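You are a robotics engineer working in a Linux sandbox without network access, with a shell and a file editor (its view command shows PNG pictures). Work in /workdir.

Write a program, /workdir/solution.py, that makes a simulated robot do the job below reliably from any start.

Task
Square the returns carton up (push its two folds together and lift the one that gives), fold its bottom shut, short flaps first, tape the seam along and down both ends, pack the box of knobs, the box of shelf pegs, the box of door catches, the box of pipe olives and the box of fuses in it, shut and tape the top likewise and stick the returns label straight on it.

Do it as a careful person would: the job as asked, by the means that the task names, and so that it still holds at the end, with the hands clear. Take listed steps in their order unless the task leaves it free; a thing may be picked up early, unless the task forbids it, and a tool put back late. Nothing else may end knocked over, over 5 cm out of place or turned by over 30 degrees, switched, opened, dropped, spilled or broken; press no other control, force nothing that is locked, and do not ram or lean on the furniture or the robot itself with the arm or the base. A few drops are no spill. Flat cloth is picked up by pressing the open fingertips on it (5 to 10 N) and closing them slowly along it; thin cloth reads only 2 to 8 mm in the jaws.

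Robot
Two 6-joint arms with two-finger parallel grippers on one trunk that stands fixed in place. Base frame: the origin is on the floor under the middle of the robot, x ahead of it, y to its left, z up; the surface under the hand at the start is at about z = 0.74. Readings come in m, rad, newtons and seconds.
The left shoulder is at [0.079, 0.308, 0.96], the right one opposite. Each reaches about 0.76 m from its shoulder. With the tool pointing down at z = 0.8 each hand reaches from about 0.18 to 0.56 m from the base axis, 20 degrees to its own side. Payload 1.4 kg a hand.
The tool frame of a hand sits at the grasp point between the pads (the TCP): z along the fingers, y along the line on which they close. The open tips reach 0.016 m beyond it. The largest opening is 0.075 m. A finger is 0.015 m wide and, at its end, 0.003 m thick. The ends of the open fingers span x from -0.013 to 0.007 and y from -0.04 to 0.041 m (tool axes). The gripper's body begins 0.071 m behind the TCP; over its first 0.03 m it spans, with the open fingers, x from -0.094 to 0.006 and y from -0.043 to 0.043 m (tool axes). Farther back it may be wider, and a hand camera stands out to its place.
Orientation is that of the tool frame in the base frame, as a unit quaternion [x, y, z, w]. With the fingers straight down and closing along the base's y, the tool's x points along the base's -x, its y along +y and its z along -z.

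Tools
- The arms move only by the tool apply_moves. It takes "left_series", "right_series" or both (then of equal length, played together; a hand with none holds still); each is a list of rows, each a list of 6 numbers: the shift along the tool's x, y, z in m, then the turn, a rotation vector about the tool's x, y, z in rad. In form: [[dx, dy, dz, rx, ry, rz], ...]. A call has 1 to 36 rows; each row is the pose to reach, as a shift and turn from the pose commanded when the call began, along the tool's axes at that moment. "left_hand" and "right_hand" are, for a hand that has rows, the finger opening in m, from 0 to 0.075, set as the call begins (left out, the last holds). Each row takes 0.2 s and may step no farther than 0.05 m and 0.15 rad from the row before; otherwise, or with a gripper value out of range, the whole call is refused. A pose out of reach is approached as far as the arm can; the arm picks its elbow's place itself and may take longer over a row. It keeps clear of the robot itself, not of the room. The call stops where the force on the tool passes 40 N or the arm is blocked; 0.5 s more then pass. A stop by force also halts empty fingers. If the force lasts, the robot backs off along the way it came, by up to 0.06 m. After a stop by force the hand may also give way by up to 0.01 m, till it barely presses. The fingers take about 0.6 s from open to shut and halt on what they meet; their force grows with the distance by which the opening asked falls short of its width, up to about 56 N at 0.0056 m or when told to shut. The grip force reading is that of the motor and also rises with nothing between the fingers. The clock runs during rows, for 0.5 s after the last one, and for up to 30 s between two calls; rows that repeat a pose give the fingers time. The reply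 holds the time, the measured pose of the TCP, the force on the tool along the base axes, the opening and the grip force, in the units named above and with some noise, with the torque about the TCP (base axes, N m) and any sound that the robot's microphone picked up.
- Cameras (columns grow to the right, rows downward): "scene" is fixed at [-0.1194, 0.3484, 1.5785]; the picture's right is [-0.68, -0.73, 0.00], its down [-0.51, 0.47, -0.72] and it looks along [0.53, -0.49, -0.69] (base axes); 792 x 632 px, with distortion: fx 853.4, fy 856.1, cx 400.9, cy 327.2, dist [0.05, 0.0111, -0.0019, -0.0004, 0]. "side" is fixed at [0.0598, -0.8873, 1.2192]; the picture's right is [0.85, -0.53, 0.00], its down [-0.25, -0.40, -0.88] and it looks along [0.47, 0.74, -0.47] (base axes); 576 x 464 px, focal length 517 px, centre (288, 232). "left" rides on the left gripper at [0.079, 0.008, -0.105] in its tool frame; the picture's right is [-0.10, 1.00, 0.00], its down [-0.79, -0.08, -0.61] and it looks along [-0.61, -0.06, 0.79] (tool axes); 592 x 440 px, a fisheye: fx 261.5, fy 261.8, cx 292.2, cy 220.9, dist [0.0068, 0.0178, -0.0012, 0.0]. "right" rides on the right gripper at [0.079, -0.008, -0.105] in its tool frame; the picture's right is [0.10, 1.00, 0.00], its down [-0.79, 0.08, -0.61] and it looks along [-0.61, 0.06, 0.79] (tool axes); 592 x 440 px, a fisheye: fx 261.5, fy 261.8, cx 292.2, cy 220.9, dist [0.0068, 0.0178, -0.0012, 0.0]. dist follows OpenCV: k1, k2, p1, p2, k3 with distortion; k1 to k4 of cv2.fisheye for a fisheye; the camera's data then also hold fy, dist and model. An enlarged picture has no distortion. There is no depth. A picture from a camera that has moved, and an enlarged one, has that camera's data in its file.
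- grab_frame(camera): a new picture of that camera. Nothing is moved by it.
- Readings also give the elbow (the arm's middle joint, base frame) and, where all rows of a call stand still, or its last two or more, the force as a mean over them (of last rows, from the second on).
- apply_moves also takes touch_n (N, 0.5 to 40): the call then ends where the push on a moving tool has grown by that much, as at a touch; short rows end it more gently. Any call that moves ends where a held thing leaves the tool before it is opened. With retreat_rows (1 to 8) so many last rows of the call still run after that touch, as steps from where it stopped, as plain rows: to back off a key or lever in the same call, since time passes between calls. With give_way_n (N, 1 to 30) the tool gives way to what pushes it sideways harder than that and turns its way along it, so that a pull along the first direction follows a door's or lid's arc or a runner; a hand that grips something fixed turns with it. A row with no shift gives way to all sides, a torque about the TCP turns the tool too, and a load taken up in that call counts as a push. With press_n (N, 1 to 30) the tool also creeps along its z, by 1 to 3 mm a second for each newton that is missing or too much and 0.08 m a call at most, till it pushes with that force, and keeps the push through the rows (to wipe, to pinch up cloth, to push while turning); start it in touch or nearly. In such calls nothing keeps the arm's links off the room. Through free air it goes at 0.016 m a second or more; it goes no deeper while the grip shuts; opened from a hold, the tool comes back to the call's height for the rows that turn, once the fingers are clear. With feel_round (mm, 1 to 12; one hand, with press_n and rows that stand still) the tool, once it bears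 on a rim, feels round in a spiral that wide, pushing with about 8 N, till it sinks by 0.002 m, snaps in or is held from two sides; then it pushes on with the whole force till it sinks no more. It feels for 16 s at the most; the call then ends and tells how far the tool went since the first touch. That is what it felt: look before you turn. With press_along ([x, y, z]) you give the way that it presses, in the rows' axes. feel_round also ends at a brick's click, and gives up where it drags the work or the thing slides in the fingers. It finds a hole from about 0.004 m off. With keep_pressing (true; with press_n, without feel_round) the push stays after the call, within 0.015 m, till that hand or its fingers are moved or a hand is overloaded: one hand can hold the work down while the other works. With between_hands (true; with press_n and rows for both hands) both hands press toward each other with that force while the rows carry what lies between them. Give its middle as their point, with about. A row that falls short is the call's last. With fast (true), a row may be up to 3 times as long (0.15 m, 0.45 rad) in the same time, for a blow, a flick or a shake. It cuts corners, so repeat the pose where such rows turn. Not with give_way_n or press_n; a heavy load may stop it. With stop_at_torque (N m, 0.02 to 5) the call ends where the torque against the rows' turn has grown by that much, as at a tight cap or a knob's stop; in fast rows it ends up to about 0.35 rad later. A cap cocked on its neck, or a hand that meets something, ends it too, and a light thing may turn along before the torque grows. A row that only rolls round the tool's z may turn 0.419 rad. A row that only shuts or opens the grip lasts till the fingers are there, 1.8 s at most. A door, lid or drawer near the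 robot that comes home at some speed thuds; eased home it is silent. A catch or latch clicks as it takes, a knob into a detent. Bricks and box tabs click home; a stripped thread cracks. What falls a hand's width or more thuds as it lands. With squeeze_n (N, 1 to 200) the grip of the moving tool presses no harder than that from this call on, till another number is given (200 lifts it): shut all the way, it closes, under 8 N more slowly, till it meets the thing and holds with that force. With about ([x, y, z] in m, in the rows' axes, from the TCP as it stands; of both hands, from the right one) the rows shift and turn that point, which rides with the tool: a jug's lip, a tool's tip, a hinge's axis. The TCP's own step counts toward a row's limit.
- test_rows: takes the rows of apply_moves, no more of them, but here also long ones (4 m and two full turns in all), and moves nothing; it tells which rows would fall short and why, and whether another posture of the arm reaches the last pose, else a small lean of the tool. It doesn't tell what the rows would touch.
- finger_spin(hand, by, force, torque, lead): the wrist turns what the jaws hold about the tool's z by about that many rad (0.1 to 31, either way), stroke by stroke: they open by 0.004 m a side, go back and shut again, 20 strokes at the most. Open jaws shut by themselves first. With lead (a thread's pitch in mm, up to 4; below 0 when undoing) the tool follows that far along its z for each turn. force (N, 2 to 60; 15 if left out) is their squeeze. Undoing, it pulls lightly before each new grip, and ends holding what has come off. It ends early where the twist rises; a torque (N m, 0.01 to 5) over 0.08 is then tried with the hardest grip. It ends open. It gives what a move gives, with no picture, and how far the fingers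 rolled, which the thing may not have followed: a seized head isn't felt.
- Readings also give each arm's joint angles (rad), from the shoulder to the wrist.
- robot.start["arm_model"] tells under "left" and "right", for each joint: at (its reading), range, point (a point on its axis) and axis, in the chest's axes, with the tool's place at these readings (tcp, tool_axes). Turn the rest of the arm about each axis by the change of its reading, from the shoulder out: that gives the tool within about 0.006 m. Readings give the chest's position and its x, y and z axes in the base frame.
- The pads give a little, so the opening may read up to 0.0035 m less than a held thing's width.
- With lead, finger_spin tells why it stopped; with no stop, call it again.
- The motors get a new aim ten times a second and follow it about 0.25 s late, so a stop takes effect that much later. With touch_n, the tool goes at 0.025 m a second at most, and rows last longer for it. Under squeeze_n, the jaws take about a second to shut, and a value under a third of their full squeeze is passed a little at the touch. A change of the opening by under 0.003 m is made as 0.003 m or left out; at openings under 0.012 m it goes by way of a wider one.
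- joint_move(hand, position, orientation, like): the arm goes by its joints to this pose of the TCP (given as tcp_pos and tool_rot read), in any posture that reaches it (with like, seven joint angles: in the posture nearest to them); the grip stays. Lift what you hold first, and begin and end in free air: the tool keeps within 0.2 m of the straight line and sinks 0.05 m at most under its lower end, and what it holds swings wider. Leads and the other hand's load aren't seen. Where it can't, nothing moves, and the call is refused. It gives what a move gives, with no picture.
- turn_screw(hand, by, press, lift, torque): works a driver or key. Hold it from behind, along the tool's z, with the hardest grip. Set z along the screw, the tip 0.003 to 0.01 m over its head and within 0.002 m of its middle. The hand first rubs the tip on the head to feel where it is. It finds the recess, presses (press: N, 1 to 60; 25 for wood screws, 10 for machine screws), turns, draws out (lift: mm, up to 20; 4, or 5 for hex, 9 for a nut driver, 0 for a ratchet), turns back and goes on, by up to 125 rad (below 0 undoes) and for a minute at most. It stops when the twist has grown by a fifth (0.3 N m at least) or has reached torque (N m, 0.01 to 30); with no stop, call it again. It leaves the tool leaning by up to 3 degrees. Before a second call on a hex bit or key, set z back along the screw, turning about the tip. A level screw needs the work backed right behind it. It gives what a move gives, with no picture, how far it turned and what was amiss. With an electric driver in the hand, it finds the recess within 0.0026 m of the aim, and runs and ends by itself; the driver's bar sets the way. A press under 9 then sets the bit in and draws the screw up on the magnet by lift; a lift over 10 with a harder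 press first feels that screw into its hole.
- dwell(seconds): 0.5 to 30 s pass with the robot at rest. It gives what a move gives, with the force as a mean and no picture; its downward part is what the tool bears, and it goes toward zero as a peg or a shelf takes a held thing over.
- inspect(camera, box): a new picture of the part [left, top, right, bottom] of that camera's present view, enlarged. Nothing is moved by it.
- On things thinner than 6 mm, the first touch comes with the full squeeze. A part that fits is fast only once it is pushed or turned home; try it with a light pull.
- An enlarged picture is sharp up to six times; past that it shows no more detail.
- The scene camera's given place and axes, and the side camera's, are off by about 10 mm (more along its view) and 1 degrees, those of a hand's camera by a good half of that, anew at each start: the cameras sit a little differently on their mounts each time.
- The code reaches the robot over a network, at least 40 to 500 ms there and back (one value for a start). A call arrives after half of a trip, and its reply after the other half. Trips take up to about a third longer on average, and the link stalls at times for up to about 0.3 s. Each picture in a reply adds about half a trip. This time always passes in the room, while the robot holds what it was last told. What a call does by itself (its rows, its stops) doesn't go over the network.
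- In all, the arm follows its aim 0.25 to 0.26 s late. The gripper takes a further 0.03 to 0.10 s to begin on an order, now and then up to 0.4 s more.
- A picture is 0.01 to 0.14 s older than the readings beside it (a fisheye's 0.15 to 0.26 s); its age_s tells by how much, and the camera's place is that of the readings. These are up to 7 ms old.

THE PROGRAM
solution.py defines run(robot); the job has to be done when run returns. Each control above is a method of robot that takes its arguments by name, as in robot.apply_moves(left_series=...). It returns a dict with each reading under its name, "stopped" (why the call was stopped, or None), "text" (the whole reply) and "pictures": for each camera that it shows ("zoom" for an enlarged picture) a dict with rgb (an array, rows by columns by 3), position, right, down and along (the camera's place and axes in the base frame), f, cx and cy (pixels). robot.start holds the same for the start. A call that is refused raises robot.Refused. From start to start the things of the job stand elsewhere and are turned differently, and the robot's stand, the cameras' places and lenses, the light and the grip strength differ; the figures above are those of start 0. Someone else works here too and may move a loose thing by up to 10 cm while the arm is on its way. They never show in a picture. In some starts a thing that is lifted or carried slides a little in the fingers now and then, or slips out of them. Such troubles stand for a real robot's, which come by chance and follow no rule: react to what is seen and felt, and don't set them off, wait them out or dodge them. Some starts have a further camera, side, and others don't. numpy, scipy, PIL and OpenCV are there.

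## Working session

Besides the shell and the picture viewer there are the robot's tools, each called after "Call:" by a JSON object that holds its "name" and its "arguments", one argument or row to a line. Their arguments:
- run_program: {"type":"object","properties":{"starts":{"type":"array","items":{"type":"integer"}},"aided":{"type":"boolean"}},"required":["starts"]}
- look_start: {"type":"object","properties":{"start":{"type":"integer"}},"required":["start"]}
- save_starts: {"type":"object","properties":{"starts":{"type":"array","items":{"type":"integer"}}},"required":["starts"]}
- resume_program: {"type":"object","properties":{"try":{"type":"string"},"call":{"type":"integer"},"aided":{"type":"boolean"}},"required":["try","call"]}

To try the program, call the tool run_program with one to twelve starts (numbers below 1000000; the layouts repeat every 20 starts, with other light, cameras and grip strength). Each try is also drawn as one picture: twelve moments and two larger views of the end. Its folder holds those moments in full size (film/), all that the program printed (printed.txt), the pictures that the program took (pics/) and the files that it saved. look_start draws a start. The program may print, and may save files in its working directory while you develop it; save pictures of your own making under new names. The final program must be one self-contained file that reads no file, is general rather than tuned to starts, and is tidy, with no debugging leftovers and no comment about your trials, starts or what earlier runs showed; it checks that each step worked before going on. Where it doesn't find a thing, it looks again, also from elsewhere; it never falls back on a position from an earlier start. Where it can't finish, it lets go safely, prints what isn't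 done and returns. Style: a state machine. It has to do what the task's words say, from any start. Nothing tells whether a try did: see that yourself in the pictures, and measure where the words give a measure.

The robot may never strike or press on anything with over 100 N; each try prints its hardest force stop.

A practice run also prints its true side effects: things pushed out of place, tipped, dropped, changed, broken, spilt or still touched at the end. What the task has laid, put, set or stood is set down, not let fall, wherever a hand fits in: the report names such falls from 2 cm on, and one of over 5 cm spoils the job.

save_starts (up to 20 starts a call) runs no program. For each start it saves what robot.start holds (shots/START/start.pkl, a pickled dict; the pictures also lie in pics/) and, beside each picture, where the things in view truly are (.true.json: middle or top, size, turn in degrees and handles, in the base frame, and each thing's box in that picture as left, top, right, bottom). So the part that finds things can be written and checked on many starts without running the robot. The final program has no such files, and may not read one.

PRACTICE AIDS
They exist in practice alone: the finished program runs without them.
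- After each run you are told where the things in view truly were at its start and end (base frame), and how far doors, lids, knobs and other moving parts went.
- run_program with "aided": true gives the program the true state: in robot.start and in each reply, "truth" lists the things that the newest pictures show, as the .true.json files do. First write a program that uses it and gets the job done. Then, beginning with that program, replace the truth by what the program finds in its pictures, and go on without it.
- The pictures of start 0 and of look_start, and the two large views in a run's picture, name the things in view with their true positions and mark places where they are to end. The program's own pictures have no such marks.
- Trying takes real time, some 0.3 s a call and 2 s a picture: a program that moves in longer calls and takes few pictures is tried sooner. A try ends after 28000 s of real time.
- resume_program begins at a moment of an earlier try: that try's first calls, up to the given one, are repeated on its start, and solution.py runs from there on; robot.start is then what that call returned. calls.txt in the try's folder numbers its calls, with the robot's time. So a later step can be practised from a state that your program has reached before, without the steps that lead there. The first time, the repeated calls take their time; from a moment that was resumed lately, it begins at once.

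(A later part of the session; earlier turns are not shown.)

```bash
cd /workdir; cat src/g_bench.py; cat src/m_job.py
```

```text
# ----------------------------------------------------------------------------
# What all steps share: looking, making way, picking up and putting down.
# ----------------------------------------------------------------------------
SURE = 0.66


class Moved(Trouble):
    """A thing is not where it was when the step was planned."""


def best(score, why, least=0.0):
    """The index of the best of some choices, if that is good enough."""
    k = int(np.argmax(score))
    note(f"  plan {why}: {score[k]:.4f} ({int((score > least).sum())} of {len(score)})")  # DEV
    if score[k] < least:
        raise Trouble(f"the arms can't {why}")
    return k


def hovering(T, by=0.06):
    """A tool drawn off its work, half up and half back."""
    return shifted(T, times(by, unit(Z - axis(T, 2))))


def over(T, by):
    """The same, but in the plane of the jaws."""
    up = Z - times(axis(T, 1) @ Z, axis(T, 1))
    return shifted(T, times(by, unit(up - axis(T, 2))))


def gazes(target, distances):
    """Tool poses from which a hand's camera has a point in plain sight, beside the fingers."""
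    azimuth, height, roll, far = choices(rad(np.arange(0, 360, 20)), rad([28, 42, 56, 70, 84]),
                                         rad(np.arange(0, 360, 30)), distances)
    ray = aimed(azimuth, math.pi / 2 - height, roll)
    return pose(target - times(far, ray[..., 2]), ray @ rot(X, rad(-22))) @ inv(HAND_CAMERA)


def downward(Q, poses):
    """The worth of looking from above."""
    return 3 * along(poses @ HAND_CAMERA, rot(X, rad(22))[:, 2]) @ -Z


class Bench(Motion):
    """The robot at its bench, and what it knows of the things there."""

    def __init__(self, robot):
        super().__init__(robot)
        self.things = {}
        self.holding = {}
        self.taken_from = {}

    @property
    def carton(self):
        return self.eyes.carton

    def whim(self, shape):
        """A little chance for the scores of some choices, so that a step that failed is tried another way."""
        tries = self.tries[self.state]
        return 0.002 * min(tries, 3) * np.random.default_rng(tries).random(shape)

    def enter(self, name, thing):
        """Notes where a thing lies."""
        self.things[name] = thing
        self.room[name] = thing.bounds()

    def screens(self, *but):
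        """What may hide a thing from a camera."""
        return self.blocks((*FIXTURES, "card", "unseen", *but))

    def swept(self, hand, poses, width=0.0):
        """The balls of an arm in all of some poses."""
        middles, radii = self.arms[hand].balls(self.arms[hand].linkage.inverse(poses.reshape(-1, 4, 4))[0], width)
        return middles.reshape(-1, 3), np.tile(radii, len(middles))

    def vantage(self, hand, target, other, distances=(0.3, 0.38, 0.46), worth=None, solid=()):
        """A pose near the present one from which to look at a point, clear of the other arm's balls.
        Where there is none, the hand's parking pose."""
        arm = self.arms[hand]
        poses = gazes(target, distances)
        room = self.rate(hand, poses, arm.width, solid=solid, held=arm.held, other=other)
        poses, room = poses[room > 0.01, 0], room[room > 0.01]
        if not len(poses):
            return PARKED[hand]
        Q = arm.linkage.inverse(poses)[0]
        score = 60 * np.minimum(room, 0.03) - 0.5 * joint_distance(Q, arm.joints) + 0.8 * axis(poses, 2) @ -Z
        score += 3 * np.minimum(SIDE[hand] * (origin(poses)[:, 1] - target[1]), 0.2)
        return poses[np.argmax(score + (worth(Q, poses) if worth else 0))]

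    def approach(self, hand, poses, width=None, margin=0.025, sweep=()):
        """Takes a hand to the first of some poses. Before that, the other arm gets out of the way of all
        of them, and of the blocks that the work will sweep through."""
        arm, idle, poses = self.arms[hand], self.arms[OTHER[hand]], poses.reshape(-1, 4, 4)
        widest, sweep = max(arm.width, width or 0), [(T, half + 0.02) for T, half in sweep]
        way = self.way(hand, poses[0], widest, None, margin / 2)
        middles, radii = self.swept(hand, poses if way is None else chained(arm.linkage.forward(way[::-3]), poses), widest)
        if gaps_of(idle.balls(), [*self.blocks(FIXTURES), *sweep], other=(middles, radii + 0.015)) < 0.01:
            aside = self.vantage(idle.hand, origin(self.carton.T), (middles, radii + 0.02), solid=sweep)
            blocked = self.ways({idle.hand: aside}, {idle.hand: idle.width}, margin) is None
            self.travel(PARKED if blocked else {idle.hand: aside})
        self.travel({hand: poses[0]}, None if width is None else {hand: width}, margin)

    def retreat(self, hands):
        """Draws some hands off their work, each the way that is the freest."""
        paths = {}
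        for arm in map(self.arms.get, hands):
            T, home = arm.goal, unit((SHOULDER[arm.hand] - origin(arm.goal)) * (1, 1, 0))
            ways = chained(hovering(T), backed(T, 0.05), raised(T, 0.06), shifted(T, 0.04 * (Z + home)), raised(T, 0.02))[:, None]
            paths[arm.hand] = ways[np.argmax(np.minimum(self.rate(arm.hand, ways, arm.width, held=arm.held), 0.02))]
        if paths:
            self.move(paths, speed=0.12)

    def make_way(self, hand, blocks):
        """Parks an arm if it is in one of some blocks."""
        if gaps_of(self.arms[hand].balls(), blocks) < 0:
            self.travel({hand: PARKED[hand]})

    def face(self, hand, points, normal, least):
        """Takes a hand's camera to where it sees some points of a surface, near enough to its normal (a cosine)."""
        def worth(Q, poses):
            eyes = origin(poses @ HAND_CAMERA)
            return 10 * (np.minimum(unit(eyes - middle) @ normal, least) - screened(eyes[:, None], points, self.carton.blocks()).mean(1))

        middle = points.mean(0)
        self.travel({hand: self.vantage(hand, middle, self.arms[OTHER[hand]].balls(), (0.22, 0.28, 0.36), worth)})

    def stand_back(self, hands=HANDS):
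        """Takes hands to where they see the carton."""
        def worth(Q, poses):
            """The arm is not to hide the carton from the scene camera."""
            middles, radii = self.arms[hand].balls(Q)
            return -2.5 * behind(origin(self.eyes.fixed["scene"].T), points, middles, radii).mean(-1)

        target, points, goals = origin(self.carton.T), corners(self.carton.blocks()[1::3] + self.carton.blocks()[::3]), {}
        for hand in hands:
            other = OTHER[hand]
            balls = self.swept(other, goals[other], OPEN) if other in goals else self.arms[other].balls()
            goals[hand] = self.vantage(hand, target, balls, worth=worth)
        self.travel(goals)

    def views(self, P, hands=HANDS):
        """New views of some points, from the fixed cameras and from the hands that face them."""
        views = [self.eyes.take(name, P) for name in self.eyes.fixed]
        for arm in map(self.arms.get, hands):
            rays = unit(at(inv(arm.linkage.camera(arm.joints)), P))
            if np.mean((rays[:, 2] > 0.55) & (rays[:, 1] < 0.3)) > 0.15:
                views.append(self.eyes.take(arm.hand))
        return views

    def shapes(self):
        """The shapes that the carton may have come to."""
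        return [self.carton]

    def watch(self, hands=HANDS):
        """Looks at the carton. Where it isn't as expected, searches for it, also in other shapes."""
        views, others = self.views(corners(self.carton.blocks()), hands), self.screens("carton")
        fit = self.eyes.fit(views, others)
        self.show("watch", views, fit)  # DEV
        if fit.share < 0.68:
            views = [self.eyes.take(name) for name in self.eyes.fixed] + [view for view in views if view.camera in HANDS]
            fit = self.seek(views, others, self.shapes(), fit)
        fit = self.unfold(views, others, fit)
        if fit.share < 0.5 or fit.count < 40:
            raise Trouble("the carton isn't seen")
        self.eyes.believe(fit)
        for view, T in zip(views, fit.cameras):
            view.T = T
        self.views_seen = views

    def seek(self, views, others, shapes, fit):
        """The best fit of the carton in any of some shapes, anywhere near."""
        loose = carton_doubt(0.01, 0.06, 0.1, dict.fromkeys(range(4), 0.15), height=0.003)
        known = self.eyes.carton, self.eyes.cov.copy()
        for shape, reach, turn in [(shape, 0.14, 36) for shape in shapes] + [(shapes[0], 0.2, 88)]:
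            if turn > 36 and fit.share > 0.6:
                break
            for guess in search(views[-3:], shape, reach, rad(np.arange(-turn, turn + 1, 4)), 3):
                self.eyes.expect(guess, loose)
                trial = self.eyes.fit(views, others, starts=(16, 4))
                if trial.evidence > fit.evidence + 10:
                    fit, known = trial, (guess, self.eyes.cov.copy())
            if fit.share > 0.85:
                break
        self.eyes.carton, self.eyes.cov = known
        self.show("seek", views, fit)  # DEV
        return fit

    def unfold(self, views, others, fit):
        """A better fit, where one of the upper flaps stands otherwise than it was thought to."""
        met, carton = np.concatenate(fit.met), fit.thing
        for side in range(4):
            own = met[fit.part == 3 * side + 1]
            if len(own) < 6 or np.mean(own > 0.3) > 0.45:
                continue
            angles = rad(np.arange(-20, 116, 4))
            scores = [sum(evidence(Outline(view, carton.folded([side], angle), others).met(1.5)) for view in views)
                      for angle in angles]
            carton = carton.folded([side], angles[int(np.argmax(scores))])
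        if max(abs(angle - fit.thing.flaps[key]) for key, angle in carton.flaps.items()) < rad(6):
            return fit
        known = self.eyes.carton, self.eyes.cov.copy()
        self.eyes.expect(carton, carton_doubt(0.004, 0.03, 0.03, dict.fromkeys(range(4), 0.06), height=0.002))
        trial = self.eyes.fit(views, others, starts=(8, 1))
        self.show("unfold", views, trial)  # DEV
        if trial.evidence > fit.evidence + 5:
            return trial
        self.eyes.carton, self.eyes.cov = known
        return fit

    def confirm_carton(self, hands=HANDS):
        """Looks at the carton once more before touching it."""
        before = self.carton.T
        self.eyes.loosen(carton_doubt(0.003, 0.015, 0.005))
        self.watch(hands)
        distance, angle = gap(before, self.carton.T)
        if distance > 0.02 or angle > 0.15:
            raise Moved("the carton has moved")

    def find(self, name):
        """Searches the table for a thing, from one place after another."""
        thing, hunch = self.things[name], None
        middle = at(thing.T, thing.heart)
        self.room.pop(name, None)
        for reach, offset in ((0.15, NOWHERE), (0.2, 0.05 * X), (0.7, 0.15 * Y), (0.7, -0.15 * Y), (0.7, 0.1 * X)):
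            target = at(hunch.T, hunch.heart) if hunch else middle + offset
            hand = "left" if target[1] > -0.1 else "right"
            self.make_way(OTHER[hand], [block(pose(target + 0.2 * Z), 0.2, 0.2, 0.4)])
            self.travel({hand: self.vantage(hand, target, self.arms[OTHER[hand]].balls(), (0.24, 0.3, 0.38), downward)})
            views = [self.eyes.take(camera) for camera in (*self.eyes.fixed, hand)]
            spans = [np.clip(middle[i] + vec(-reach, reach), *limits) for i, limits in enumerate(self.table)]
            found, merit = self.eyes.locate(thing.postures(), views, *spans, self.screens())
            self.show("find " + name, views, self.eyes.last)  # DEV
            usual = found and np.array_equal(found.size, thing.postures()[0].size)
            if usual and merit > SURE or found and hunch and gap(found.T, hunch.T)[0] < 0.012:
                return self.enter(name, found)
            hunch = found
        self.room[name] = thing.bounds()
        raise Trouble(f"the {name} can't be found")

    def confirm(self, name, hand):
        """Looks at a thing from close by, before it is touched or after it has been put down."""
        thing = self.things[name]
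        views = self.views(corners(thing.bounds()), [hand])
        fit = self.eyes.refine(thing, views, doubt(0.005, 0.1, 0.003), self.screens(name), starts=(30, 4, 1))
        self.show("confirm " + name, views, fit)  # DEV
        if fit.merit > 0.58:
            self.enter(name, fit.thing.placed(level(fit.thing.T, origin(thing.T)[2])))
        else:
            self.find(name)
        distance, angle = gap(thing.T, self.things[name].T)
        return distance < 0.02 and angle < 0.3

    def grasp(self, hand, name, grip, opening, skew=0.0):
        """Grips a thing with the tool at a pose in the thing's frame; a skewed grip turns it into line."""
        def place():
            return self.things[name].T @ pose(R=rot(Z, skew)) @ grip

        self.approach(hand, chained(over(place(), 0.07), place()), opening)
        arm = self.arms[hand]
        if not self.confirm(name, hand) or arm.linkage.inverse(over(place(), vec(0.04, 0)))[1].min() < 0:
            raise Moved(f"the {name} isn't where it was thought to be")
        thing = self.things[name]
        self.taken_from.setdefault(name, thing.T)
        self.move({hand: over(place(), 0.04)})
        self.settle(hand)
        self.move({hand: place()}, speed=0.07)
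        self.settle(hand)
        off = self.off_course(hand)
        if off[2] > 0.008 or abs(off @ axis(arm.goal, 1)) > 0.01 or norm(off) > 0.016:
            self.move({hand: over(place(), 0.05)})
            raise Trouble(f"the {hand} hand doesn't get down round the {name}")
        self.grip({hand: 0}, squeeze_n=thing.squeeze)
        across, size = np.abs(axis(grip, 1)), 2 * thing.bounds()[0][1]
        if not size[np.argmax(across)] - 0.008 < arm.width < across @ size + 0.008:
            raise Trouble(f"the {hand} hand has missed the {name}")
        balls = thing.balls()
        arm.take(thing.weight, at(inv(grip), thing.middle), np.column_stack([at(inv(grip), balls[:, :3]), balls[:, 3]]))
        self.holding[hand] = name, grip, arm.width
        del self.room[name]

    def pick(self, hand, name, grip, opening, skew=0.0):
        self.grasp(hand, name, grip, opening, skew)
        self.move({hand: over(self.arms[hand].goal, 0.05)})
        self.check_hold(hand)

    def check_hold(self, hand):
        name, _, width = self.holding[hand]
        if self.arms[hand].width < width - 0.008:
            raise Slipped(f"the {name} has left the {hand} hand")

    def release(self, hand, place, opening):
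        """Opens the hand where the thing that it holds has come to rest."""
        name = self.holding.pop(hand)[0]
        self.arms[hand].let_go()
        self.grip({hand: opening})
        self.enter(name, self.things[name].placed(place))

    def put(self, hand, place, opening):
        """Carries what a hand holds to a place on the table and leaves it there."""
        T = place @ self.holding[hand][1]
        self.approach(hand, chained(over(T, 0.05), T), margin=0.018)
        self.check_hold(hand)
        self.move({hand: chained(raised(T, 0.02), raised(T, 0.008))})
        self.leave(hand, place, opening)

    def leave(self, hand, place, opening):
        name, grip, _ = self.holding[hand]
        self.move({hand: raised(place @ grip, -0.003)}, speed=0.04)
        self.release(hand, place, opening)
        self.move({hand: over(place @ grip, vec(0.03, 0.07))}, speed=0.15, hold=1)
        self.confirm(name, hand)

    def free_places(self, thing, places, margin, but=(), also=()):
        """At which of some places a thing stands on the table, with a margin to everything else."""
        P = at(places[:, None], spread(thing.placed(pose()).bounds()))
        foot = P[:, -25:]
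        on = np.all([(foot[..., i] > low + 0.005) & (foot[..., i] < high - 0.005) for i, (low, high) in enumerate(self.table)], (0, 2))
        on[on] = off_blocks(P[on], [*self.blocks((*FIXTURES, *but)), *also]).min(1) > margin
        return on


# ----------------------------------------------------------------------------
# The job.
# ----------------------------------------------------------------------------
class State(enum.IntEnum):
    (SURVEY, CLEAR, SQUARE, STAND, BOTTOM_SHORT, BOTTOM_LONG, BOTTOM_TAPE, TURN, PACK,
     TOP_SHORT, TOP_LONG, TOP_TAPE, STOW, PEEL, LAY, PRESS, DONE) = range(17)


AIMS = ("find the things", "make room for the carton", "square the carton up", "stand it on end",
        "fold the bottom's short flaps", "fold the bottom's long flaps", "tape the bottom", "turn the carton over",
        "pack the boxes", "fold the top's short flaps", "fold the top's long flaps", "tape the top",
        "put the tape gun back", "peel the label off", "lay it on the carton", "press it on")
TRIES = 5


class Job(Labelling):
    """Each state's step returns the state to go to, or None for the next one. A step that meets trouble is
    backed out of and tried again from what is seen then."""

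    def __init__(self, robot):
        super().__init__(robot)
        self.state = State.SURVEY
        self.tries = dict.fromkeys(State, 0)
        self.packed = {}
        self.label_is, self.label_plan = "fed", None

    @property
    def site(self):
        return self.top_site if self.state >= State.TURN else self.bottom_site

    def steps(self):
        return {State.SURVEY: self.survey, State.CLEAR: self.clear, State.SQUARE: self.square, State.STAND: self.stand,
                State.BOTTOM_SHORT: self.fold_short, State.BOTTOM_LONG: self.fold_long, State.BOTTOM_TAPE: self.seal,
                State.TURN: self.turn, State.PACK: self.pack_next,
                State.TOP_SHORT: self.fold_short, State.TOP_LONG: self.fold_long, State.TOP_TAPE: self.seal,
                State.STOW: self.stow_gun, State.PEEL: self.peel_label, State.LAY: self.lay_label, State.PRESS: self.press_label}

    def run(self):
        while self.state is not State.DONE:
            if self.checkpoint(): return  # DEV
            try:
                self.state = self.steps()[self.state]() or State(self.state + 1)
            except (Trouble, self.robot.Refused) as trouble:
                print(f"While trying to {AIMS[self.state]}: {trouble}.")
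                note("!!! TROUBLE", self.state.name, trouble)  # DEV
                self.tries[self.state] += 1
                self.recover()
                if self.tries[self.state] >= TRIES:
                    return print("Not done:", "; ".join(AIMS[self.state:]) + ".")
                self.state = self.fall_back()
        self.checkpoint()  # DEV
        print("The carton is packed, taped and labelled.")

    def fall_back(self):
        """The state that suits the carton as it is seen after some trouble."""
        if self.state in (State.SQUARE, State.STAND) and self.carton.corner < rad(45):
            return State.CLEAR
        if self.state in (State.STAND, State.BOTTOM_SHORT, State.BOTTOM_LONG):
            return max(self.state, State.BOTTOM_SHORT) if self.on_end() else State.STAND
        if self.state >= State.PEEL:
            return {"fed": State.PEEL, "held": State.LAY, "laid": State.PRESS}[self.label_is]
        return self.state

    def clear(self):
        self.bottom_site, self.top_site = self.choose_site(BOTTOM_SITES, 0.16), self.choose_site(TOP_SITES, 0.1)
        self.make_room(self.keep_out(), open_carton(self.top_site))

    def seal(self):
        self.tape()
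        if not self.check_tape():
            if self.tries[self.state] < 2:
                raise Trouble("the tape has gaps")
            print("The tape may still have gaps.")

    def turn(self):
        if self.least(LONG) > 70:
            self.eyes.expect(self.carton.folded(range(4), SHUT).upended(), carton_doubt(0.003, 0.015))
        if not self.on_end():
            self.turn_over()
        if not self.on_end():
            raise Trouble("the carton isn't upright")

    def pack_next(self):
        waiting = [name for name in BOXES if name not in self.packed]
        if waiting:
            self.centre()
            self.pack(waiting[0])
            return State.PACK

    def recover(self):
        """Takes the load off both hands, sets down what they hold, stands back and looks."""
        for step in (self.ease_off, self.set_down, self.look_again):
            try:
                step()
            except (Trouble, self.robot.Refused) as trouble:
                note("!!! in recovery", step.__name__, trouble)  # DEV
                print(f"While backing off: {trouble}.")

    def ease_off(self):
        self.move({hand: arm.now for hand, arm in self.arms.items()})
        empty = [hand for hand in HANDS if hand not in self.holding and not (hand == "left" and self.label_is == "held")]
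        self.grip({hand: max(self.arms[hand].width, 0.03) for hand in empty if self.arms[hand].width > 0.0009} or {"left": self.arms["left"].width})
        self.retreat([hand for hand, arm in self.arms.items() if gaps_of(arm.balls(), self.blocks()) < 0.02])

    def set_down(self):
        for hand, (name, grip, width) in list(self.holding.items()):
            if self.arms[hand].width < width - 0.008:
                del self.holding[hand]
                self.arms[hand].let_go()
                self.things[name] = self.things[name].placed(level(self.arms[hand].now @ inv(grip), origin(self.things[name].T)[2]))
                self.find(name)
            else:
                self.put(hand, self.things[name].T, min(OPEN, width + 0.024))

    def look_again(self):
        if self.state is not State.SURVEY:
            self.eyes.loosen(carton_doubt(0.008, 0.06, 0.04, dict.fromkeys(range(4), 0.1)))
            self.stand_back()
            self.watch()


def run(robot):
    Job(robot).run()
```

```bash
cd /workdir; cat src/c_motion.py; cat tv.sh
```

```text
# ----------------------------------------------------------------------------
# Moving the arms.
# ----------------------------------------------------------------------------
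ROW_TIME, ROW_SHIFT, ROW_TURN, ROWS = 0.2, 0.049, 0.148, 36
SIDE = {"left": 1, "right": -1}
PARKED = {hand: pose((0.27, 0.5 * side, 1.0), aimed(0.75 * side, 0.35)) for hand, side in SIDE.items()}


class Slipped(Trouble):
    """A held thing has left the fingers."""


class Path:
    """Poses for a tool, and how it is to push in each: with a force at a point of the tool, and a twist."""

    def __init__(self, poses, force=NOWHERE, point=TIP, twist=NOWHERE):
        self.poses = np.reshape(poses, (-1, 4, 4))
        force = np.broadcast_to(force, (len(self.poses), 3))
        self.wrench = np.hstack([force, twist + np.cross(along(self.poses, point), force)])


class Arm:
    """One arm: where it is, where it is meant to be, and what it holds."""

    def __init__(self, hand, reply):
        self.hand = hand
        self.linkage = AS_READ[hand]
        self.read(reply)
        self.rest()
        self.let_go()

    def read(self, reply):
        R = Rotation.from_quat(reply[self.hand + "_tool_rot"]).as_matrix()
        self.reported = pose(reply[self.hand + "_tcp_pos"], R)
        self.readings = AS_READ[self.hand].inverse(self.reported)[0]
        self.angles = reply[self.hand + "_joint angles"]
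        self.width = reply[self.hand + "_gripper_width"]

    def rest(self):
        """Takes the present posture for the one that is commanded."""
        self.meant = self.sent = self.readings
        self.wrench, self.trend, self.trim = np.zeros((3, 6))

    def take(self, weight, middle, balls=NO_BALLS):
        self.weight, self.middle, self.held = weight, middle, balls

    def let_go(self):
        self.take(0.0, NOWHERE)

    @property
    def joints(self):
        """The readings, less what the joints give under the present load."""
        return self.readings - self.linkage.give * (self.sent - self.readings)

    @property
    def now(self):
        return self.linkage.forward(self.joints)

    @property
    def goal(self):
        return self.linkage.forward(self.meant)

    def balls(self, Q=None, width=None):
        return self.linkage.balls(self.joints if Q is None else Q, self.width if width is None else width, self.held)

    def bearing(self, poses, wrench):
        """The postures for some poses, and those to command so that the soft joints hold them under load."""
        Q = self.linkage.inverse(poses)[0]
        load = np.concatenate(np.broadcast_arrays(Z, np.cross(along(poses, self.middle), Z)), -1) * self.weight
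        return Q, Q + self.linkage.torques(Q, wrench + load) * (1 + self.linkage.give) / STIFFNESS

    def strain(self, poses, loaded):
        """How far commanded postures lie ahead of their poses, as a share of what an arm bears for long."""
        distance, angle = gap(self.linkage.forward(loaded), poses)
        return np.maximum(distance / 0.12, angle / 0.42)

    def commands(self, poses, wrench, brief=False):
        """The postures to command for a row of poses, each joint led by as much as friction holds it back."""
        (Q, loaded), trends = self.bearing(poses, wrench), []
        if not brief:
            loaded = Q + times(1 / np.maximum(self.strain(poses, loaded), 1), loaded - Q)
        for step in np.diff(np.vstack([self.meant, Q]), axis=0):
            self.trend = np.clip(self.trend + step / 0.006, -1, 1)
            trends.append(self.trend)
        self.meant, self.wrench = Q[-1], wrench[-1]
        return np.clip(loaded + FRICTION_LAG * trends + self.trim, JOINT_LOW, JOINT_HIGH)


class Motion:
    """Plans free ways for the two arms, and turns poses in the base frame into rows."""

    def __init__(self, robot):
        self.robot = robot
        self.arms = {hand: Arm(hand, robot.start) for hand in HANDS}
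        self.room = dict(FIXTURES)
        self.heard = []

    def read(self, reply):
        for arm in self.arms.values():
            arm.read(reply)
        self.heard += [sound.strip() for sound in str(reply.get("heard") or "").split(",") if sound]
        self.reply = reply  # DEV
        return reply

    def blocks(self, but=()):
        return [b for name, blocks in self.room.items() if name not in but for b in blocks]

    def rate(self, hand, poses, width=0.0, but=(), solid=(), held=NO_BALLS, wrench=None, **exempt):
        """How well an arm can take each row of poses: about its least gap, in m, or below zero.
        A stretched elbow rates low, since the force readings run wild there."""
        arm = self.arms[hand]
        Q, spare = arm.linkage.inverse(poses)
        if wrench is not None:
            loaded = arm.bearing(poses, wrench)[1]
            spare = np.minimum(spare, 0.05 + np.minimum(loaded - JOINT_LOW, JOINT_HIGH - loaded).min(-1))
        spare = np.atleast_1d(spare.min(-1))
        score, reached = spare - 1, spare > 0.04
        if reached.any():
            Q = Q.reshape(-1, *Q.shape[-2:])[reached]
            gaps = gaps_of(arm.linkage.balls(Q, width, held), [*self.blocks(but), *solid], **exempt)
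            gaps = np.minimum(gaps, 0.0025 + 0.07 * np.maximum(Q[..., 2] - STRETCHED, 0))
            score[reached] = np.minimum(gaps.min(-1), 0.08 * spare[reached])
        return score

    def move(self, paths, speed=0.1, turn=0.7, grip=None, hold=0, brief=False, **options):
        """Takes each hand of paths through its poses, all in step, and sets the grips that are named."""
        paths = {hand: path if isinstance(path, Path) else Path(path) for hand, path in paths.items()}
        count = max([len(path.poses) for path in paths.values()] + [1])
        ways, lengths = {}, np.zeros(count)
        for hand in {*paths, *(grip or ())}:
            arm = self.arms[hand]
            poses, wrench = arm.goal[None], arm.wrench[None]
            if hand in paths:
                poses, wrench = np.concatenate([poses, paths[hand].poses]), np.vstack([wrench, paths[hand].wrench])
            index = np.minimum(np.arange(count + 1), len(poses) - 1)
            ways[hand] = poses[index], wrench[index]
            told = arm.linkage.forward(arm.bearing(*ways[hand])[1])
            distance, angle = gap(told[:-1], told[1:])
            lengths = np.max([lengths, distance / (speed * ROW_TIME), angle / (turn * ROW_TIME)], 0)
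        marks = np.concatenate([[0], np.cumsum(lengths + 1e-6)])
        stops = [0] + [marks[i + 1] for i in range(count) if i == count - 1 or lengths[i:i + 2].max() > 1]
        rows = np.concatenate([np.linspace(a, b, math.ceil(b - a) + 1)[1:] for a, b in zip(stops, stops[1:])])
        place = np.interp(np.pad(rows, (0, hold), "edge"), marks, np.arange(count + 1))
        i = np.minimum(place.astype(int), count - 1)
        s = place - i
        self.send({hand: self.arms[hand].commands(between(poses[i], poses[i + 1], s),
                                                  wrench[i] + times(s, wrench[i + 1] - wrench[i]), brief)
                   for hand, (poses, wrench) in ways.items()}, grip, **options)

    def send(self, postures, grip=None, **options):
        """Plays rows of postures, with more of them between those that lie too far apart."""
        postures = {hand: np.vstack([self.arms[hand].sent, Q]) for hand, Q in postures.items()}
        while True:
            poses = {hand: AS_READ[hand].forward(Q) for hand, Q in postures.items()}
            steps = [np.maximum(*np.divide(gap(T[:-1], T[1:]), [[ROW_SHIFT], [ROW_TURN]])) for T in poses.values()]
            long = np.flatnonzero(np.max(steps, 0) > 1)
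            if not len(long):
                break
            postures = {hand: np.insert(Q, long + 1, (Q[long] + Q[long + 1]) / 2, 0) for hand, Q in postures.items()}
        call = {hand + "_hand": float(np.clip(width, 0, OPEN)) for hand, width in (grip or {}).items()}
        first = 0
        while first < len(steps[0]):
            rows = {hand: inv(T[first]) @ T[first + 1:first + 1 + ROWS] for hand, T in poses.items()}
            wide = np.max([gap(S, pose())[1] for S in rows.values()], 0) > 2.6
            n = int(np.argmax(wide)) if wide.any() else len(wide)
            for hand, S in rows.items():
                call[hand + "_series"] = np.hstack([origin(S), rotvec(S[:, :3, :3])])[:n].round(6).tolist()
            reply = self.read(self.robot.apply_moves(**call, **options))
            first, call = first + n, {}
            for hand, Q in postures.items():
                self.arms[hand].sent = Q[first]
            self.trace(postures, first == len(steps[0]))  # DEV
            self.check(reply, postures)

    def check(self, reply, hands):
        """Raises Trouble if a call was cut short, with the commanded poses known again."""
        short = [key for key in reply if key.startswith(("left hand", "right hand"))]
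        if not reply["stopped"] and not short:
            return
        for hand in sorted(HANDS, key=lambda hand: hand in hands):
            self.anchor(self.arms[hand])
        why = reply["stopped"] or short[0]
        raise (Slipped if "left the tool" in why else Trouble)(why.split(";")[0])

    def anchor(self, arm):
        """Commands an arm to stay where it is."""
        arm.rest()
        turn = Rotation.from_matrix(arm.reported[:3, :3]).as_quat()
        try:
            self.read(self.robot.joint_move(hand=arm.hand, position=origin(arm.reported).tolist(),
                                            orientation=turn.tolist(), like=arm.angles))
        except self.robot.Refused:
            arm.rest()

    def grip(self, widths, hold=2, **options):
        self.move({}, grip=widths, hold=hold, **options)

    def off_course(self, hand):
        arm = self.arms[hand]
        return origin(arm.now) - origin(arm.goal)

    def settle(self, *hands, within=0.002):
        """Takes up what the joints' friction has left of the way to the poses that are meant.
        A hand that is farther off has met something, and is left as it is."""
        for most in (0.014, 0.022, 0.022):
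            postures = {}
            for arm in map(self.arms.get, hands):
                distance, angle = gap(arm.now, arm.goal)
                if within < max(distance, 0.1 * angle) < most:
                    left = np.clip(arm.linkage.step(arm.meant, nudge_between(arm.now, arm.goal)), -0.06, 0.06)
                    trend = np.where(np.abs(left) > 0.002, np.sign(left), arm.trend)
                    arm.trim = arm.trim + np.where(trend * arm.trend > 0, left, 0)
                    arm.trend = trend
                    postures[arm.hand] = arm.commands(arm.goal[None], arm.wrench[None]).repeat(2, 0)
            if not postures:
                return
            self.send(postures)
            hands, within = list(postures), 1.4 * within

    def way(self, hand, T, width, other, margin):
        """Postures along a free way to a pose, with the other arm in the posture given, if any; or None."""
        arm, solid = self.arms[hand], self.blocks()
        partner = None if other is None else self.arms[OTHER[hand]].balls(other)
        goal = np.clip(arm.linkage.inverse(T)[0], JOINT_LOW, JOINT_HIGH)
        if gaps_of(arm.balls(goal, width), [], other=partner) < 0.002:
            return None

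        def gaps(Q):
            """Besides the gaps: the wrist stays ahead of the shoulder, and the elbow bent."""
            out = dot(arm.linkage.chain(Q)[0][..., 4, :] - SHOULDER[hand], heading(Q[..., 0]))
            return np.min([out - 0.03, 0.1 * (Q[..., 2] - STRETCHED), gaps_of(arm.balls(Q, width), solid, other=partner)], 0)

        return route(arm.meant, goal, gaps, margin)

    def ways(self, goals, widths, margin):
        """A free way for each hand, if they go one after the other; or None."""
        orders = [list(goals), list(goals)[::-1]][:len(goals)]
        for order, margin in [(order, m) for m in (margin, margin / 2, margin / 5) for order in orders]:
            ways, other = {}, self.arms[OTHER[order[0]]].joints
            for hand in order:
                ways[hand] = self.way(hand, goals[hand], widths[hand], other, margin)
                if ways[hand] is None:
                    break
                other = ways[hand][-1]
            else:
                return ways
        for hand in goals: note("  no way", hand, origin(self.arms[hand].now).round(2), origin(goals[hand]).round(2), "other", origin(self.arms[OTHER[hand]].now).round(2), [(n, round(float(gaps_of(self.arms[hand].balls(Q, widths[hand]), b)), 3)) for Q in (self.arms[hand].meant, self.arms[hand].linkage.inverse(goals[hand])[0]) for n, b in self.room.items() if gaps_of(self.arms[hand].balls(Q, widths[hand]), b) < 0.01], [round(float(gaps_of(self.arms[hand].balls(Q, widths[hand]), [], other=self.arms[OTHER[hand]].balls())), 3) for Q in (self.arms[hand].meant, self.arms[hand].linkage.inverse(goals[hand])[0])])  # DEV
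        return None

    def travel(self, goals, grip=None, margin=0.025, speed=0.23):
        """Goes to poses through free air, round whatever is in the way: both arms at once where they can."""
        grip = grip or {}
        widths = {hand: max(self.arms[hand].width, grip.get(hand, 0)) for hand in goals}
        ways = self.ways(goals, widths, margin)
        if ways is None and len(goals) == 2 and goals is not PARKED:
            self.travel(PARKED)
            ways = self.ways(goals, widths, margin)
        if ways is None:
            raise Trouble("an arm finds no free way")
        turns = [{hand: Q} for hand, Q in ways.items()]
        if len(ways) == 2:
            count = max(map(len, ways.values()))
            both = {hand: ndimage.zoom(Q, (count / len(Q), 1), order=1, mode="nearest") for hand, Q in ways.items()}
            left, right = (self.arms[hand].balls(both[hand], widths[hand]) for hand in HANDS)
            if off_balls(*left, *right).min() > margin:
                turns = [both]
        for postures in turns:
            for hand in postures:
                self.arms[hand].trim = np.zeros(6)
            self.move({hand: self.arms[hand].linkage.forward(Q) for hand, Q in postures.items()}, speed, 0.68,
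                      {hand: grip[hand] for hand in postures if hand in grip}, hold=1)

    def calls(self):  # DEV
        return getattr(self.robot, "_n", 1) - 1 + getattr(self, "base", 0)  # DEV

    def trace(self, hands, last):  # DEV
        reply = self.reply  # DEV
        s = f"[{self.calls()}] t={reply['time_s']:.1f}"  # DEV
        for h in sorted(hands):  # DEV
            arm = self.arms[h]  # DEV
            e = (origin(arm.now) - origin(arm.goal)) * 1000 * last  # DEV
            a = deg(gap(arm.now, arm.goal)[1]) * last  # DEV
            s += f" {h[0]} p={(origin(arm.now) * 1000).round().astype(int).tolist()} e={e.round().astype(int).tolist()} a={a:.0f}{' q=%.2f/%.2f' % (arm.readings[2], arm.sent[2]) if arm.readings[2] < 0.85 else ''} F={np.round(reply[h + '_force']).astype(int).tolist()} w={arm.width * 1000:.0f}{'/%.0f' % reply[h + '_gripper_force'] if reply[h + '_gripper_force'] > 3 and arm.width > 0.0009 else ''}".replace(", ", ",")  # DEV
        s += "".join(f" | {k}: {v}" for k, v in reply.items() if v and not k.startswith(("left_", "right_", "chest", "text", "time_s", "pictures", "truth", "arm_model", "stops so", "stopped in")) and "joints allow" not in k)  # DEV
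        note("   ", s[:300])  # DEV
#!/bin/bash
# tv.sh RUN START PATTERN [before] [after] [nth] : trace lines round a pattern
f=$(ls -d /workdir/runs/${1}*_start$2)/trace.txt
n=$(grep -n -- "$3" $f | sed -n "${6:-1}p" | cut -d: -f1); sed -n "$((n-${4:-10}>0?n-${4:-10}:1)),$((n+${5:-5}))p" $f | grep -v "plan get" | sed 's/^ *//' | cut -c1-${W:-190}
```

```bash
cd /workdir; for s in 155 169 152 141; do echo "#### $s"; W=230 ./tv.sh 063 $s "left the tool" 9 14; done
```

```text
#### 155
[207] t=278.0 r p=[381,-663,803] e=[-1,3,-3] a=0 F=[-1,2,0] w=54
[208] t=279.0 r p=[383,-666,807] e=[1,-1,1] a=0 F=[-1,1,1] w=54
[209] t=280.1 r p=[392,-664,768] e=[2,0,1] a=0 F=[0,0,1] w=54
[210] t=281.1 r p=[390,-664,764] e=[0,0,-3] a=0 F=[1,0,0] w=54
[211] t=282.5 r p=[389,-664,764] e=[-1,0,-3] a=0 F=[0,0,2] w=22/55
[212] t=283.8 r p=[381,-665,811] e=[0,1,-5] a=1 F=[-1,0,-5] w=22/55
taping [105] [30] 0.016 | 0.020 [-0.07 -0.  ] [ 0.5  -0.   -0.87] | 0.016 [-0.1    0.064] [ 0.67 -0.68 -0.31] | 0.003 [-0.07   0.048] [ 0.66 -0.67 -0.34]
plan tape the carton where it stands: 0.0089 (1 of 1)
[213] t=289.8 r p=[560,-443,1008] e=[0,0,0] a=0 F=[1,-2,-4] w=22/55
[214] t=291.6 r p=[588,-345,1080] e=[4,3,29] a=5 F=[1,-1,0] w=0 | stopped: stopped in row 7 (right hand): the held thing left the tool; the commanded pose is now the measured one
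!!! TROUBLE BOTTOM_TAPE stopped in row 7 (right hand): the held thing left the tool
[217] t=294.1 l p=[418,65,1032] e=[0,-1,0] a=0 F=[0,0,-1] w=0 r p=[592,-345,1096] e=[4,1,16] a=4 F=[0,1,-1] w=0
[218] t=295.3 l p=[418,65,1032] e=[0,-1,0] a=0 F=[0,0,0] w=0
[219] t=299.8 r p=[491,-427,895] e=[0,0,0] a=0 F=[0,0,1] w=0
[220] t=300.7 r p=[482,-432,885] e=[-2,0,-1] a=0 F=[0,0,0] w=0
see find tape gun [222] sc+ri share 0.94 m 0.94 n 79 0.94 p [ 0.686 -0.413  0.769] yaw 86.5 TRUE [0.683, -0.415, 0.769] 86.0 0
[223] t=305.2 l p=[421,66,1034] e=[-2,0,-1] a=0 F=[-3,0,0] w=0 r p=[291,-223,1081] e=[0,-1,0] a=0 F=[2,0,2] w=0
see watch [226] sc+le+ri share 0.96 m 0.96 n 694 0.99/0.90/0.97 p [ 0.423 -0.125  0.877] wall [ 0.352 -0.175  0.877] yaw -53.6 up 1.00 corner 89 flaps [89, 50, 88, 49] TRUE [0.355, -0.175, 0.876] yaw -54.0 tilt 90 fbf=49 lbf=88 bb
=== BOTTOM_TAPE call 226 t=305.2 real 765
see watch [229] sc+le+ri share 0.96 m 0.96 n 694 0.99/0.90/0.98 p [ 0.423 -0.125  0.877] wall [ 0.352 -0.175  0.877] yaw -53.6 up 1.00 corner 89 flaps [89, 50, 88, 49] TRUE [0.355, -0.175, 0.876] yaw -54.0 tilt 90 fbf=49 lbf=88 bb
taping [105] [30] 0.017 | 0.022 [-0.05 -0.  ] [ 0.5  -0.   -0.87] | 0.017 [-0.1    0.064] [ 0.77 -0.56 -0.31] | 0.001 [-0.07   0.012] [ 0.65 -0.68 -0.34]
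pinch centre 1 right 0.0163 [0.1   0.    0.074] [-0.77  0.   -0.64]
pinch centre 3 left 0.0102 [-0.1    0.     0.074] [ 1.  0. -0.]
plan draw the carton into place: 0.0163 (2 of 2)
#### 169
[395] t=555.9 r p=[274,37,1036] e=[1,-1,1] a=1 F=[-2,4,-6] w=22/56
roller [-135.    1.    1.] 0 False
[396] t=557.6 r p=[294,15,1058] e=[0,3,5] a=2 F=[-4,8,-3] w=22/56 | heard: snap
roller [-138.    6.    5.] 0 True
[397] t=559.3 l p=[421,-58,939] e=[-1,-1,3] a=0 F=[2,1,15] w=0 r p=[273,40,1053] e=[0,3,1] a=1 F=[0,-4,-6] w=22/56
[398] t=561.4 l p=[422,-59,990] e=[1,-1,-4] a=1 F=[-2,0,-1] w=1
[399] t=563.1 l p=[414,51,1032] e=[1,-2,-2] a=0 F=[2,0,0] w=1
[400] t=564.6 r p=[271,45,1147] e=[0,3,4] a=2 F=[1,-3,-6] w=22/56
plan lay the gun down: 1.0077 (14 of 14)
[401] t=569.6 r p=[517,-541,1069] e=[0,0,0] a=0 F=[-2,1,0] w=0 | stopped: stopped in row 19 (right hand): the held thing left the tool; the commanded pose is now the measured one | heard: thud
!!! TROUBLE BOTTOM_TAPE stopped in row 19 (right hand): the held thing left the tool
[404] t=572.3 l p=[414,51,1032] e=[0,0,0] a=0 F=[1,0,0] w=1 r p=[523,-541,1086] e=[6,0,18] a=4 F=[-1,1,-2] w=0
[405] t=573.8 l p=[414,51,1032] e=[0,0,0] a=0 F=[0,0,0] w=30
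[406] t=576.4 r p=[440,-485,926] e=[0,1,-2] a=0 F=[1,0,1] w=0
see find tape gun [409] sc+si+ri share 0.93 m 0.93 n 129 0.94/0.92 p [ 0.659 -0.545  0.769] yaw 71.9 TRUE [0.655, -0.544, 0.769] 71.0 0
[410] t=580.7 l p=[413,52,1033] e=[0,-1,-2] a=1 F=[2,0,1] w=30 r p=[341,-284,978] e=[2,-1,-1] a=0 F=[0,-1,0] w=0
see watch [414] sc+si+le+ri share 0.91 m 0.91 n 618 0.93/0.89/0.91/0.93 p [ 0.424 -0.158  0.877] wall [ 0.355 -0.211  0.878] yaw -50.7 up 1.00 corner 88 flaps [90, 89, 90, 89] TRUE [0.357, -0.209, 0.876] yaw -51.0 tilt 90 fbf=90 r
=== BOTTOM_TAPE call 414 t=580.7 real 1486
see watch [418] sc+si+le+ri share 0.91 m 0.91 n 617 0.93/0.89/0.92/0.93 p [ 0.424 -0.158  0.877] wall [ 0.355 -0.211  0.878] yaw -50.7 up 1.00 corner 88 flaps [90, 89, 90, 89] TRUE [0.357, -0.209, 0.876] yaw -51.0 tilt 90 fbf=90 r
taping [105] [30] 0.02 | 0.025 [-0.05  0.  ] [ 0.57 -0.   -0.82] | 0.016 [-0.04   0.064] [ 0.55 -0.64 -0.53] | 0.015 [-0.05  0.03] [ 0.48 -0.81 -0.35]
plan shift the gun: 0.9528 (3 of 4)
gun to [ 0.65  -0.566  0.769] 31.0 [-0.195] [0.] [-1] [-40.]
[419] t=589.8 r p=[566,-548,864] e=[0,0,0] a=0 F=[-3,1,-1] w=54
[420] t=591.9 r p=[610,-586,829] e=[0,0,3] a=1 F=[0,-1,1] w=54
#### 152
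[250] t=381.9 r p=[527,-705,864] e=[1,-1,-2] a=1 F=[2,-3,-2] w=54
see find tape gun [252] sc+ri share 0.58 m 0.58 n 103 0.58 p [ 0.571 -0.761  0.767] yaw 18.8 TRUE [0.575, -0.752, 0.769] 19.0 0
[253] t=384.4 r p=[526,-705,865] e=[2,-1,-2] a=0 F=[2,-2,0] w=54
see find tape gun [255] sc+ri share 0.59 m 0.59 n 103 0.59 p [ 0.571 -0.761  0.767] yaw 18.8 TRUE [0.575, -0.752, 0.769] 19.0 0
[256] t=387.5 r p=[516,-766,806] e=[1,-1,3] a=0 F=[-4,3,1] w=54
[257] t=388.6 r p=[515,-766,804] e=[0,0,0] a=0 F=[1,-2,1] w=54
[258] t=389.9 r p=[524,-792,776] e=[1,-2,3] a=1 q=0.85/0.84 F=[-3,4,0] w=54
[259] t=391.0 r p=[522,-789,770] e=[-1,0,-2] a=0 q=0.85/0.86 F=[2,0,1] w=54
[260] t=392.5 r p=[521,-789,770] e=[-2,1,-3] a=1 F=[1,-2,2] w=38/59
[261] t=394.8 r p=[519,-782,806] e=[89,-86,21] a=4 F=[0,0,0] w=22/59 | stopped: stopped in row 6 (right hand): the held thing left the tool; the commanded pose is now the measured one
!!! TROUBLE BOTTOM_TAPE stopped in row 6 (right hand): the held thing left the tool
[264] t=397.8 l p=[419,78,1030] e=[0,0,0] a=0 F=[0,0,1] w=0 r p=[516,-779,807] e=[0,1,-1] a=0 F=[3,-2,-3] w=22/59
[265] t=399.1 l p=[419,78,1030] e=[0,0,0] a=0 F=[0,0,0] w=0
[266] t=401.4 r p=[473,-698,882] e=[-12,0,-35] a=5 F=[0,1,-5] w=22/59
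see find tape gun: nothing
[269] t=404.4 r p=[491,-671,949] e=[-10,-2,-33] a=5 F=[-2,2,-6] w=22/59
see find tape gun: nothing
[272] t=407.9 r p=[517,-587,855] e=[-13,0,-24] a=5 F=[2,-1,-3] w=22/60
see find tape gun: nothing
[275] t=411.7 r p=[456,-742,921] e=[-12,2,-39] a=6 F=[-3,4,-6] w=22/59
see find tape gun: nothing
[278] t=414.9 r p=[522,-640,924] e=[-9,5,-35] a=5 F=[1,-2,-3] w=22/59
see find tape gun: nothing
!!! in recovery set_down the tape gun can't be found
#### 141
[786] t=1193.0 r p=[574,-707,852] e=[2,-1,4] a=0 F=[-1,0,0] w=54
see find tape gun [788] sc+ri share 0.66 m 0.66 n 91 0.66 p [ 0.642 -0.746  0.767] yaw 21.2 TRUE [0.647, -0.747, 0.769] 21.0 0
[789] t=1195.4 r p=[571,-699,838] e=[-1,3,-10] a=1 F=[1,-1,-1] w=54
see find tape gun [791] sc+ri share 0.67 m 0.67 n 106 0.67 p [ 0.644 -0.747  0.766] yaw 21.4 TRUE [0.647, -0.747, 0.769] 21.0 0
[792] t=1198.7 r p=[512,-786,808] e=[2,-2,5] a=1 F=[-1,2,1] w=54
[793] t=1199.8 r p=[510,-786,805] e=[1,-1,2] a=0 F=[0,-1,0] w=54
[794] t=1201.1 r p=[523,-808,776] e=[1,-1,3] a=0 q=0.65/0.65 F=[-5,5,1] w=54
[795] t=1202.1 r p=[523,-808,774] e=[1,-1,1] a=0 q=0.65/0.67 F=[0,1,1] w=54
[796] t=1203.6 r p=[523,-807,770] e=[0,0,-2] a=0 q=0.64/0.67 F=[-2,2,2] w=38/59
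[797] t=1205.9 r p=[501,-781,803] e=[23,-16,19] a=5 F=[0,0,-1] w=22/60 | stopped: stopped in row 6 (right hand): the held thing left the tool; the commanded pose is now the measured one
!!! TROUBLE STOW stopped in row 6 (right hand): the held thing left the tool
[800] t=1208.8 l p=[389,160,957] e=[0,0,0] a=0 F=[0,0,0] w=0 r p=[502,-780,804] e=[0,2,-2] a=1 F=[0,0,-4] w=22/60
[801] t=1210.1 l p=[389,160,957] e=[0,0,0] a=0 F=[0,0,0] w=0
[802] t=1212.4 r p=[498,-654,944] e=[-15,-5,-38] a=7 F=[-1,1,-5] w=22/60
see find tape gun: nothing
[805] t=1215.5 r p=[529,-628,924] e=[-14,-4,-35] a=6 F=[2,-3,-3] w=22/60
see find tape gun: nothing
[808] t=1218.4 r p=[533,-576,888] e=[-12,-9,-28] a=7 F=[1,-1,-4] w=22/60
see find tape gun: nothing
[811] t=1221.8 r p=[523,-759,841] e=[-23,6,-46] a=9 F=[-4,4,-4] w=22/60
see find tape gun: nothing
[814] t=1224.6 r p=[603,-654,844] e=[-19,4,-43] a=8 F=[-3,3,-4] w=22/60
see find tape gun: nothing
!!! in recovery set_down the tape gun can't be found
```

```bash
cd /workdir; ls runs/063_start155 runs/063_start155/film; cat runs/063_start155/printed.txt | head -30; grep -h -A7 "gun to" runs/06[23]*/trace.txt | grep -E "gun to" | awk '{print $NF}' | sort | uniq -c
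```

```text
runs/063_start155:
calls.txt
cp_0000_SURVEY.pkl
cp_0029_CLEAR.pkl
cp_0075_SQUARE.pkl
cp_0096_STAND.pkl
cp_0113_BOTTOM_SHORT.pkl
cp_0157_BOTTOM_LONG.pkl
cp_0198_BOTTOM_TAPE.pkl
cp_0226_BOTTOM_TAPE.pkl
cp_0247_BOTTOM_TAPE.pkl
film
film.png
pics
printed.txt
see
solution.py
survey.pkl
trace.txt

runs/063_start155/film:
00_0s.png
01_12s.png
02_37s.png
03_65s.png
04_83s.png
05_110s.png
06_133s.png
07_168s.png
08_198s.png
09_235s.png
10_292s.png
11_330s.png
While trying to tape the bottom: stopped in row 7 (right hand): the held thing left the tool.
While trying to tape the bottom: the arms can't shift the gun.
While trying to tape the bottom: the arms can't shift the gun.
Not done: tape the bottom; turn the carton over; pack the boxes; fold the top's short flaps; fold the top's long flaps; tape the top; put the tape gun back; peel the label off; lay it on the carton; press it on.
      1 [-12.]
      6 [-26.]
      7 [-40.]
     20 [0.]
```

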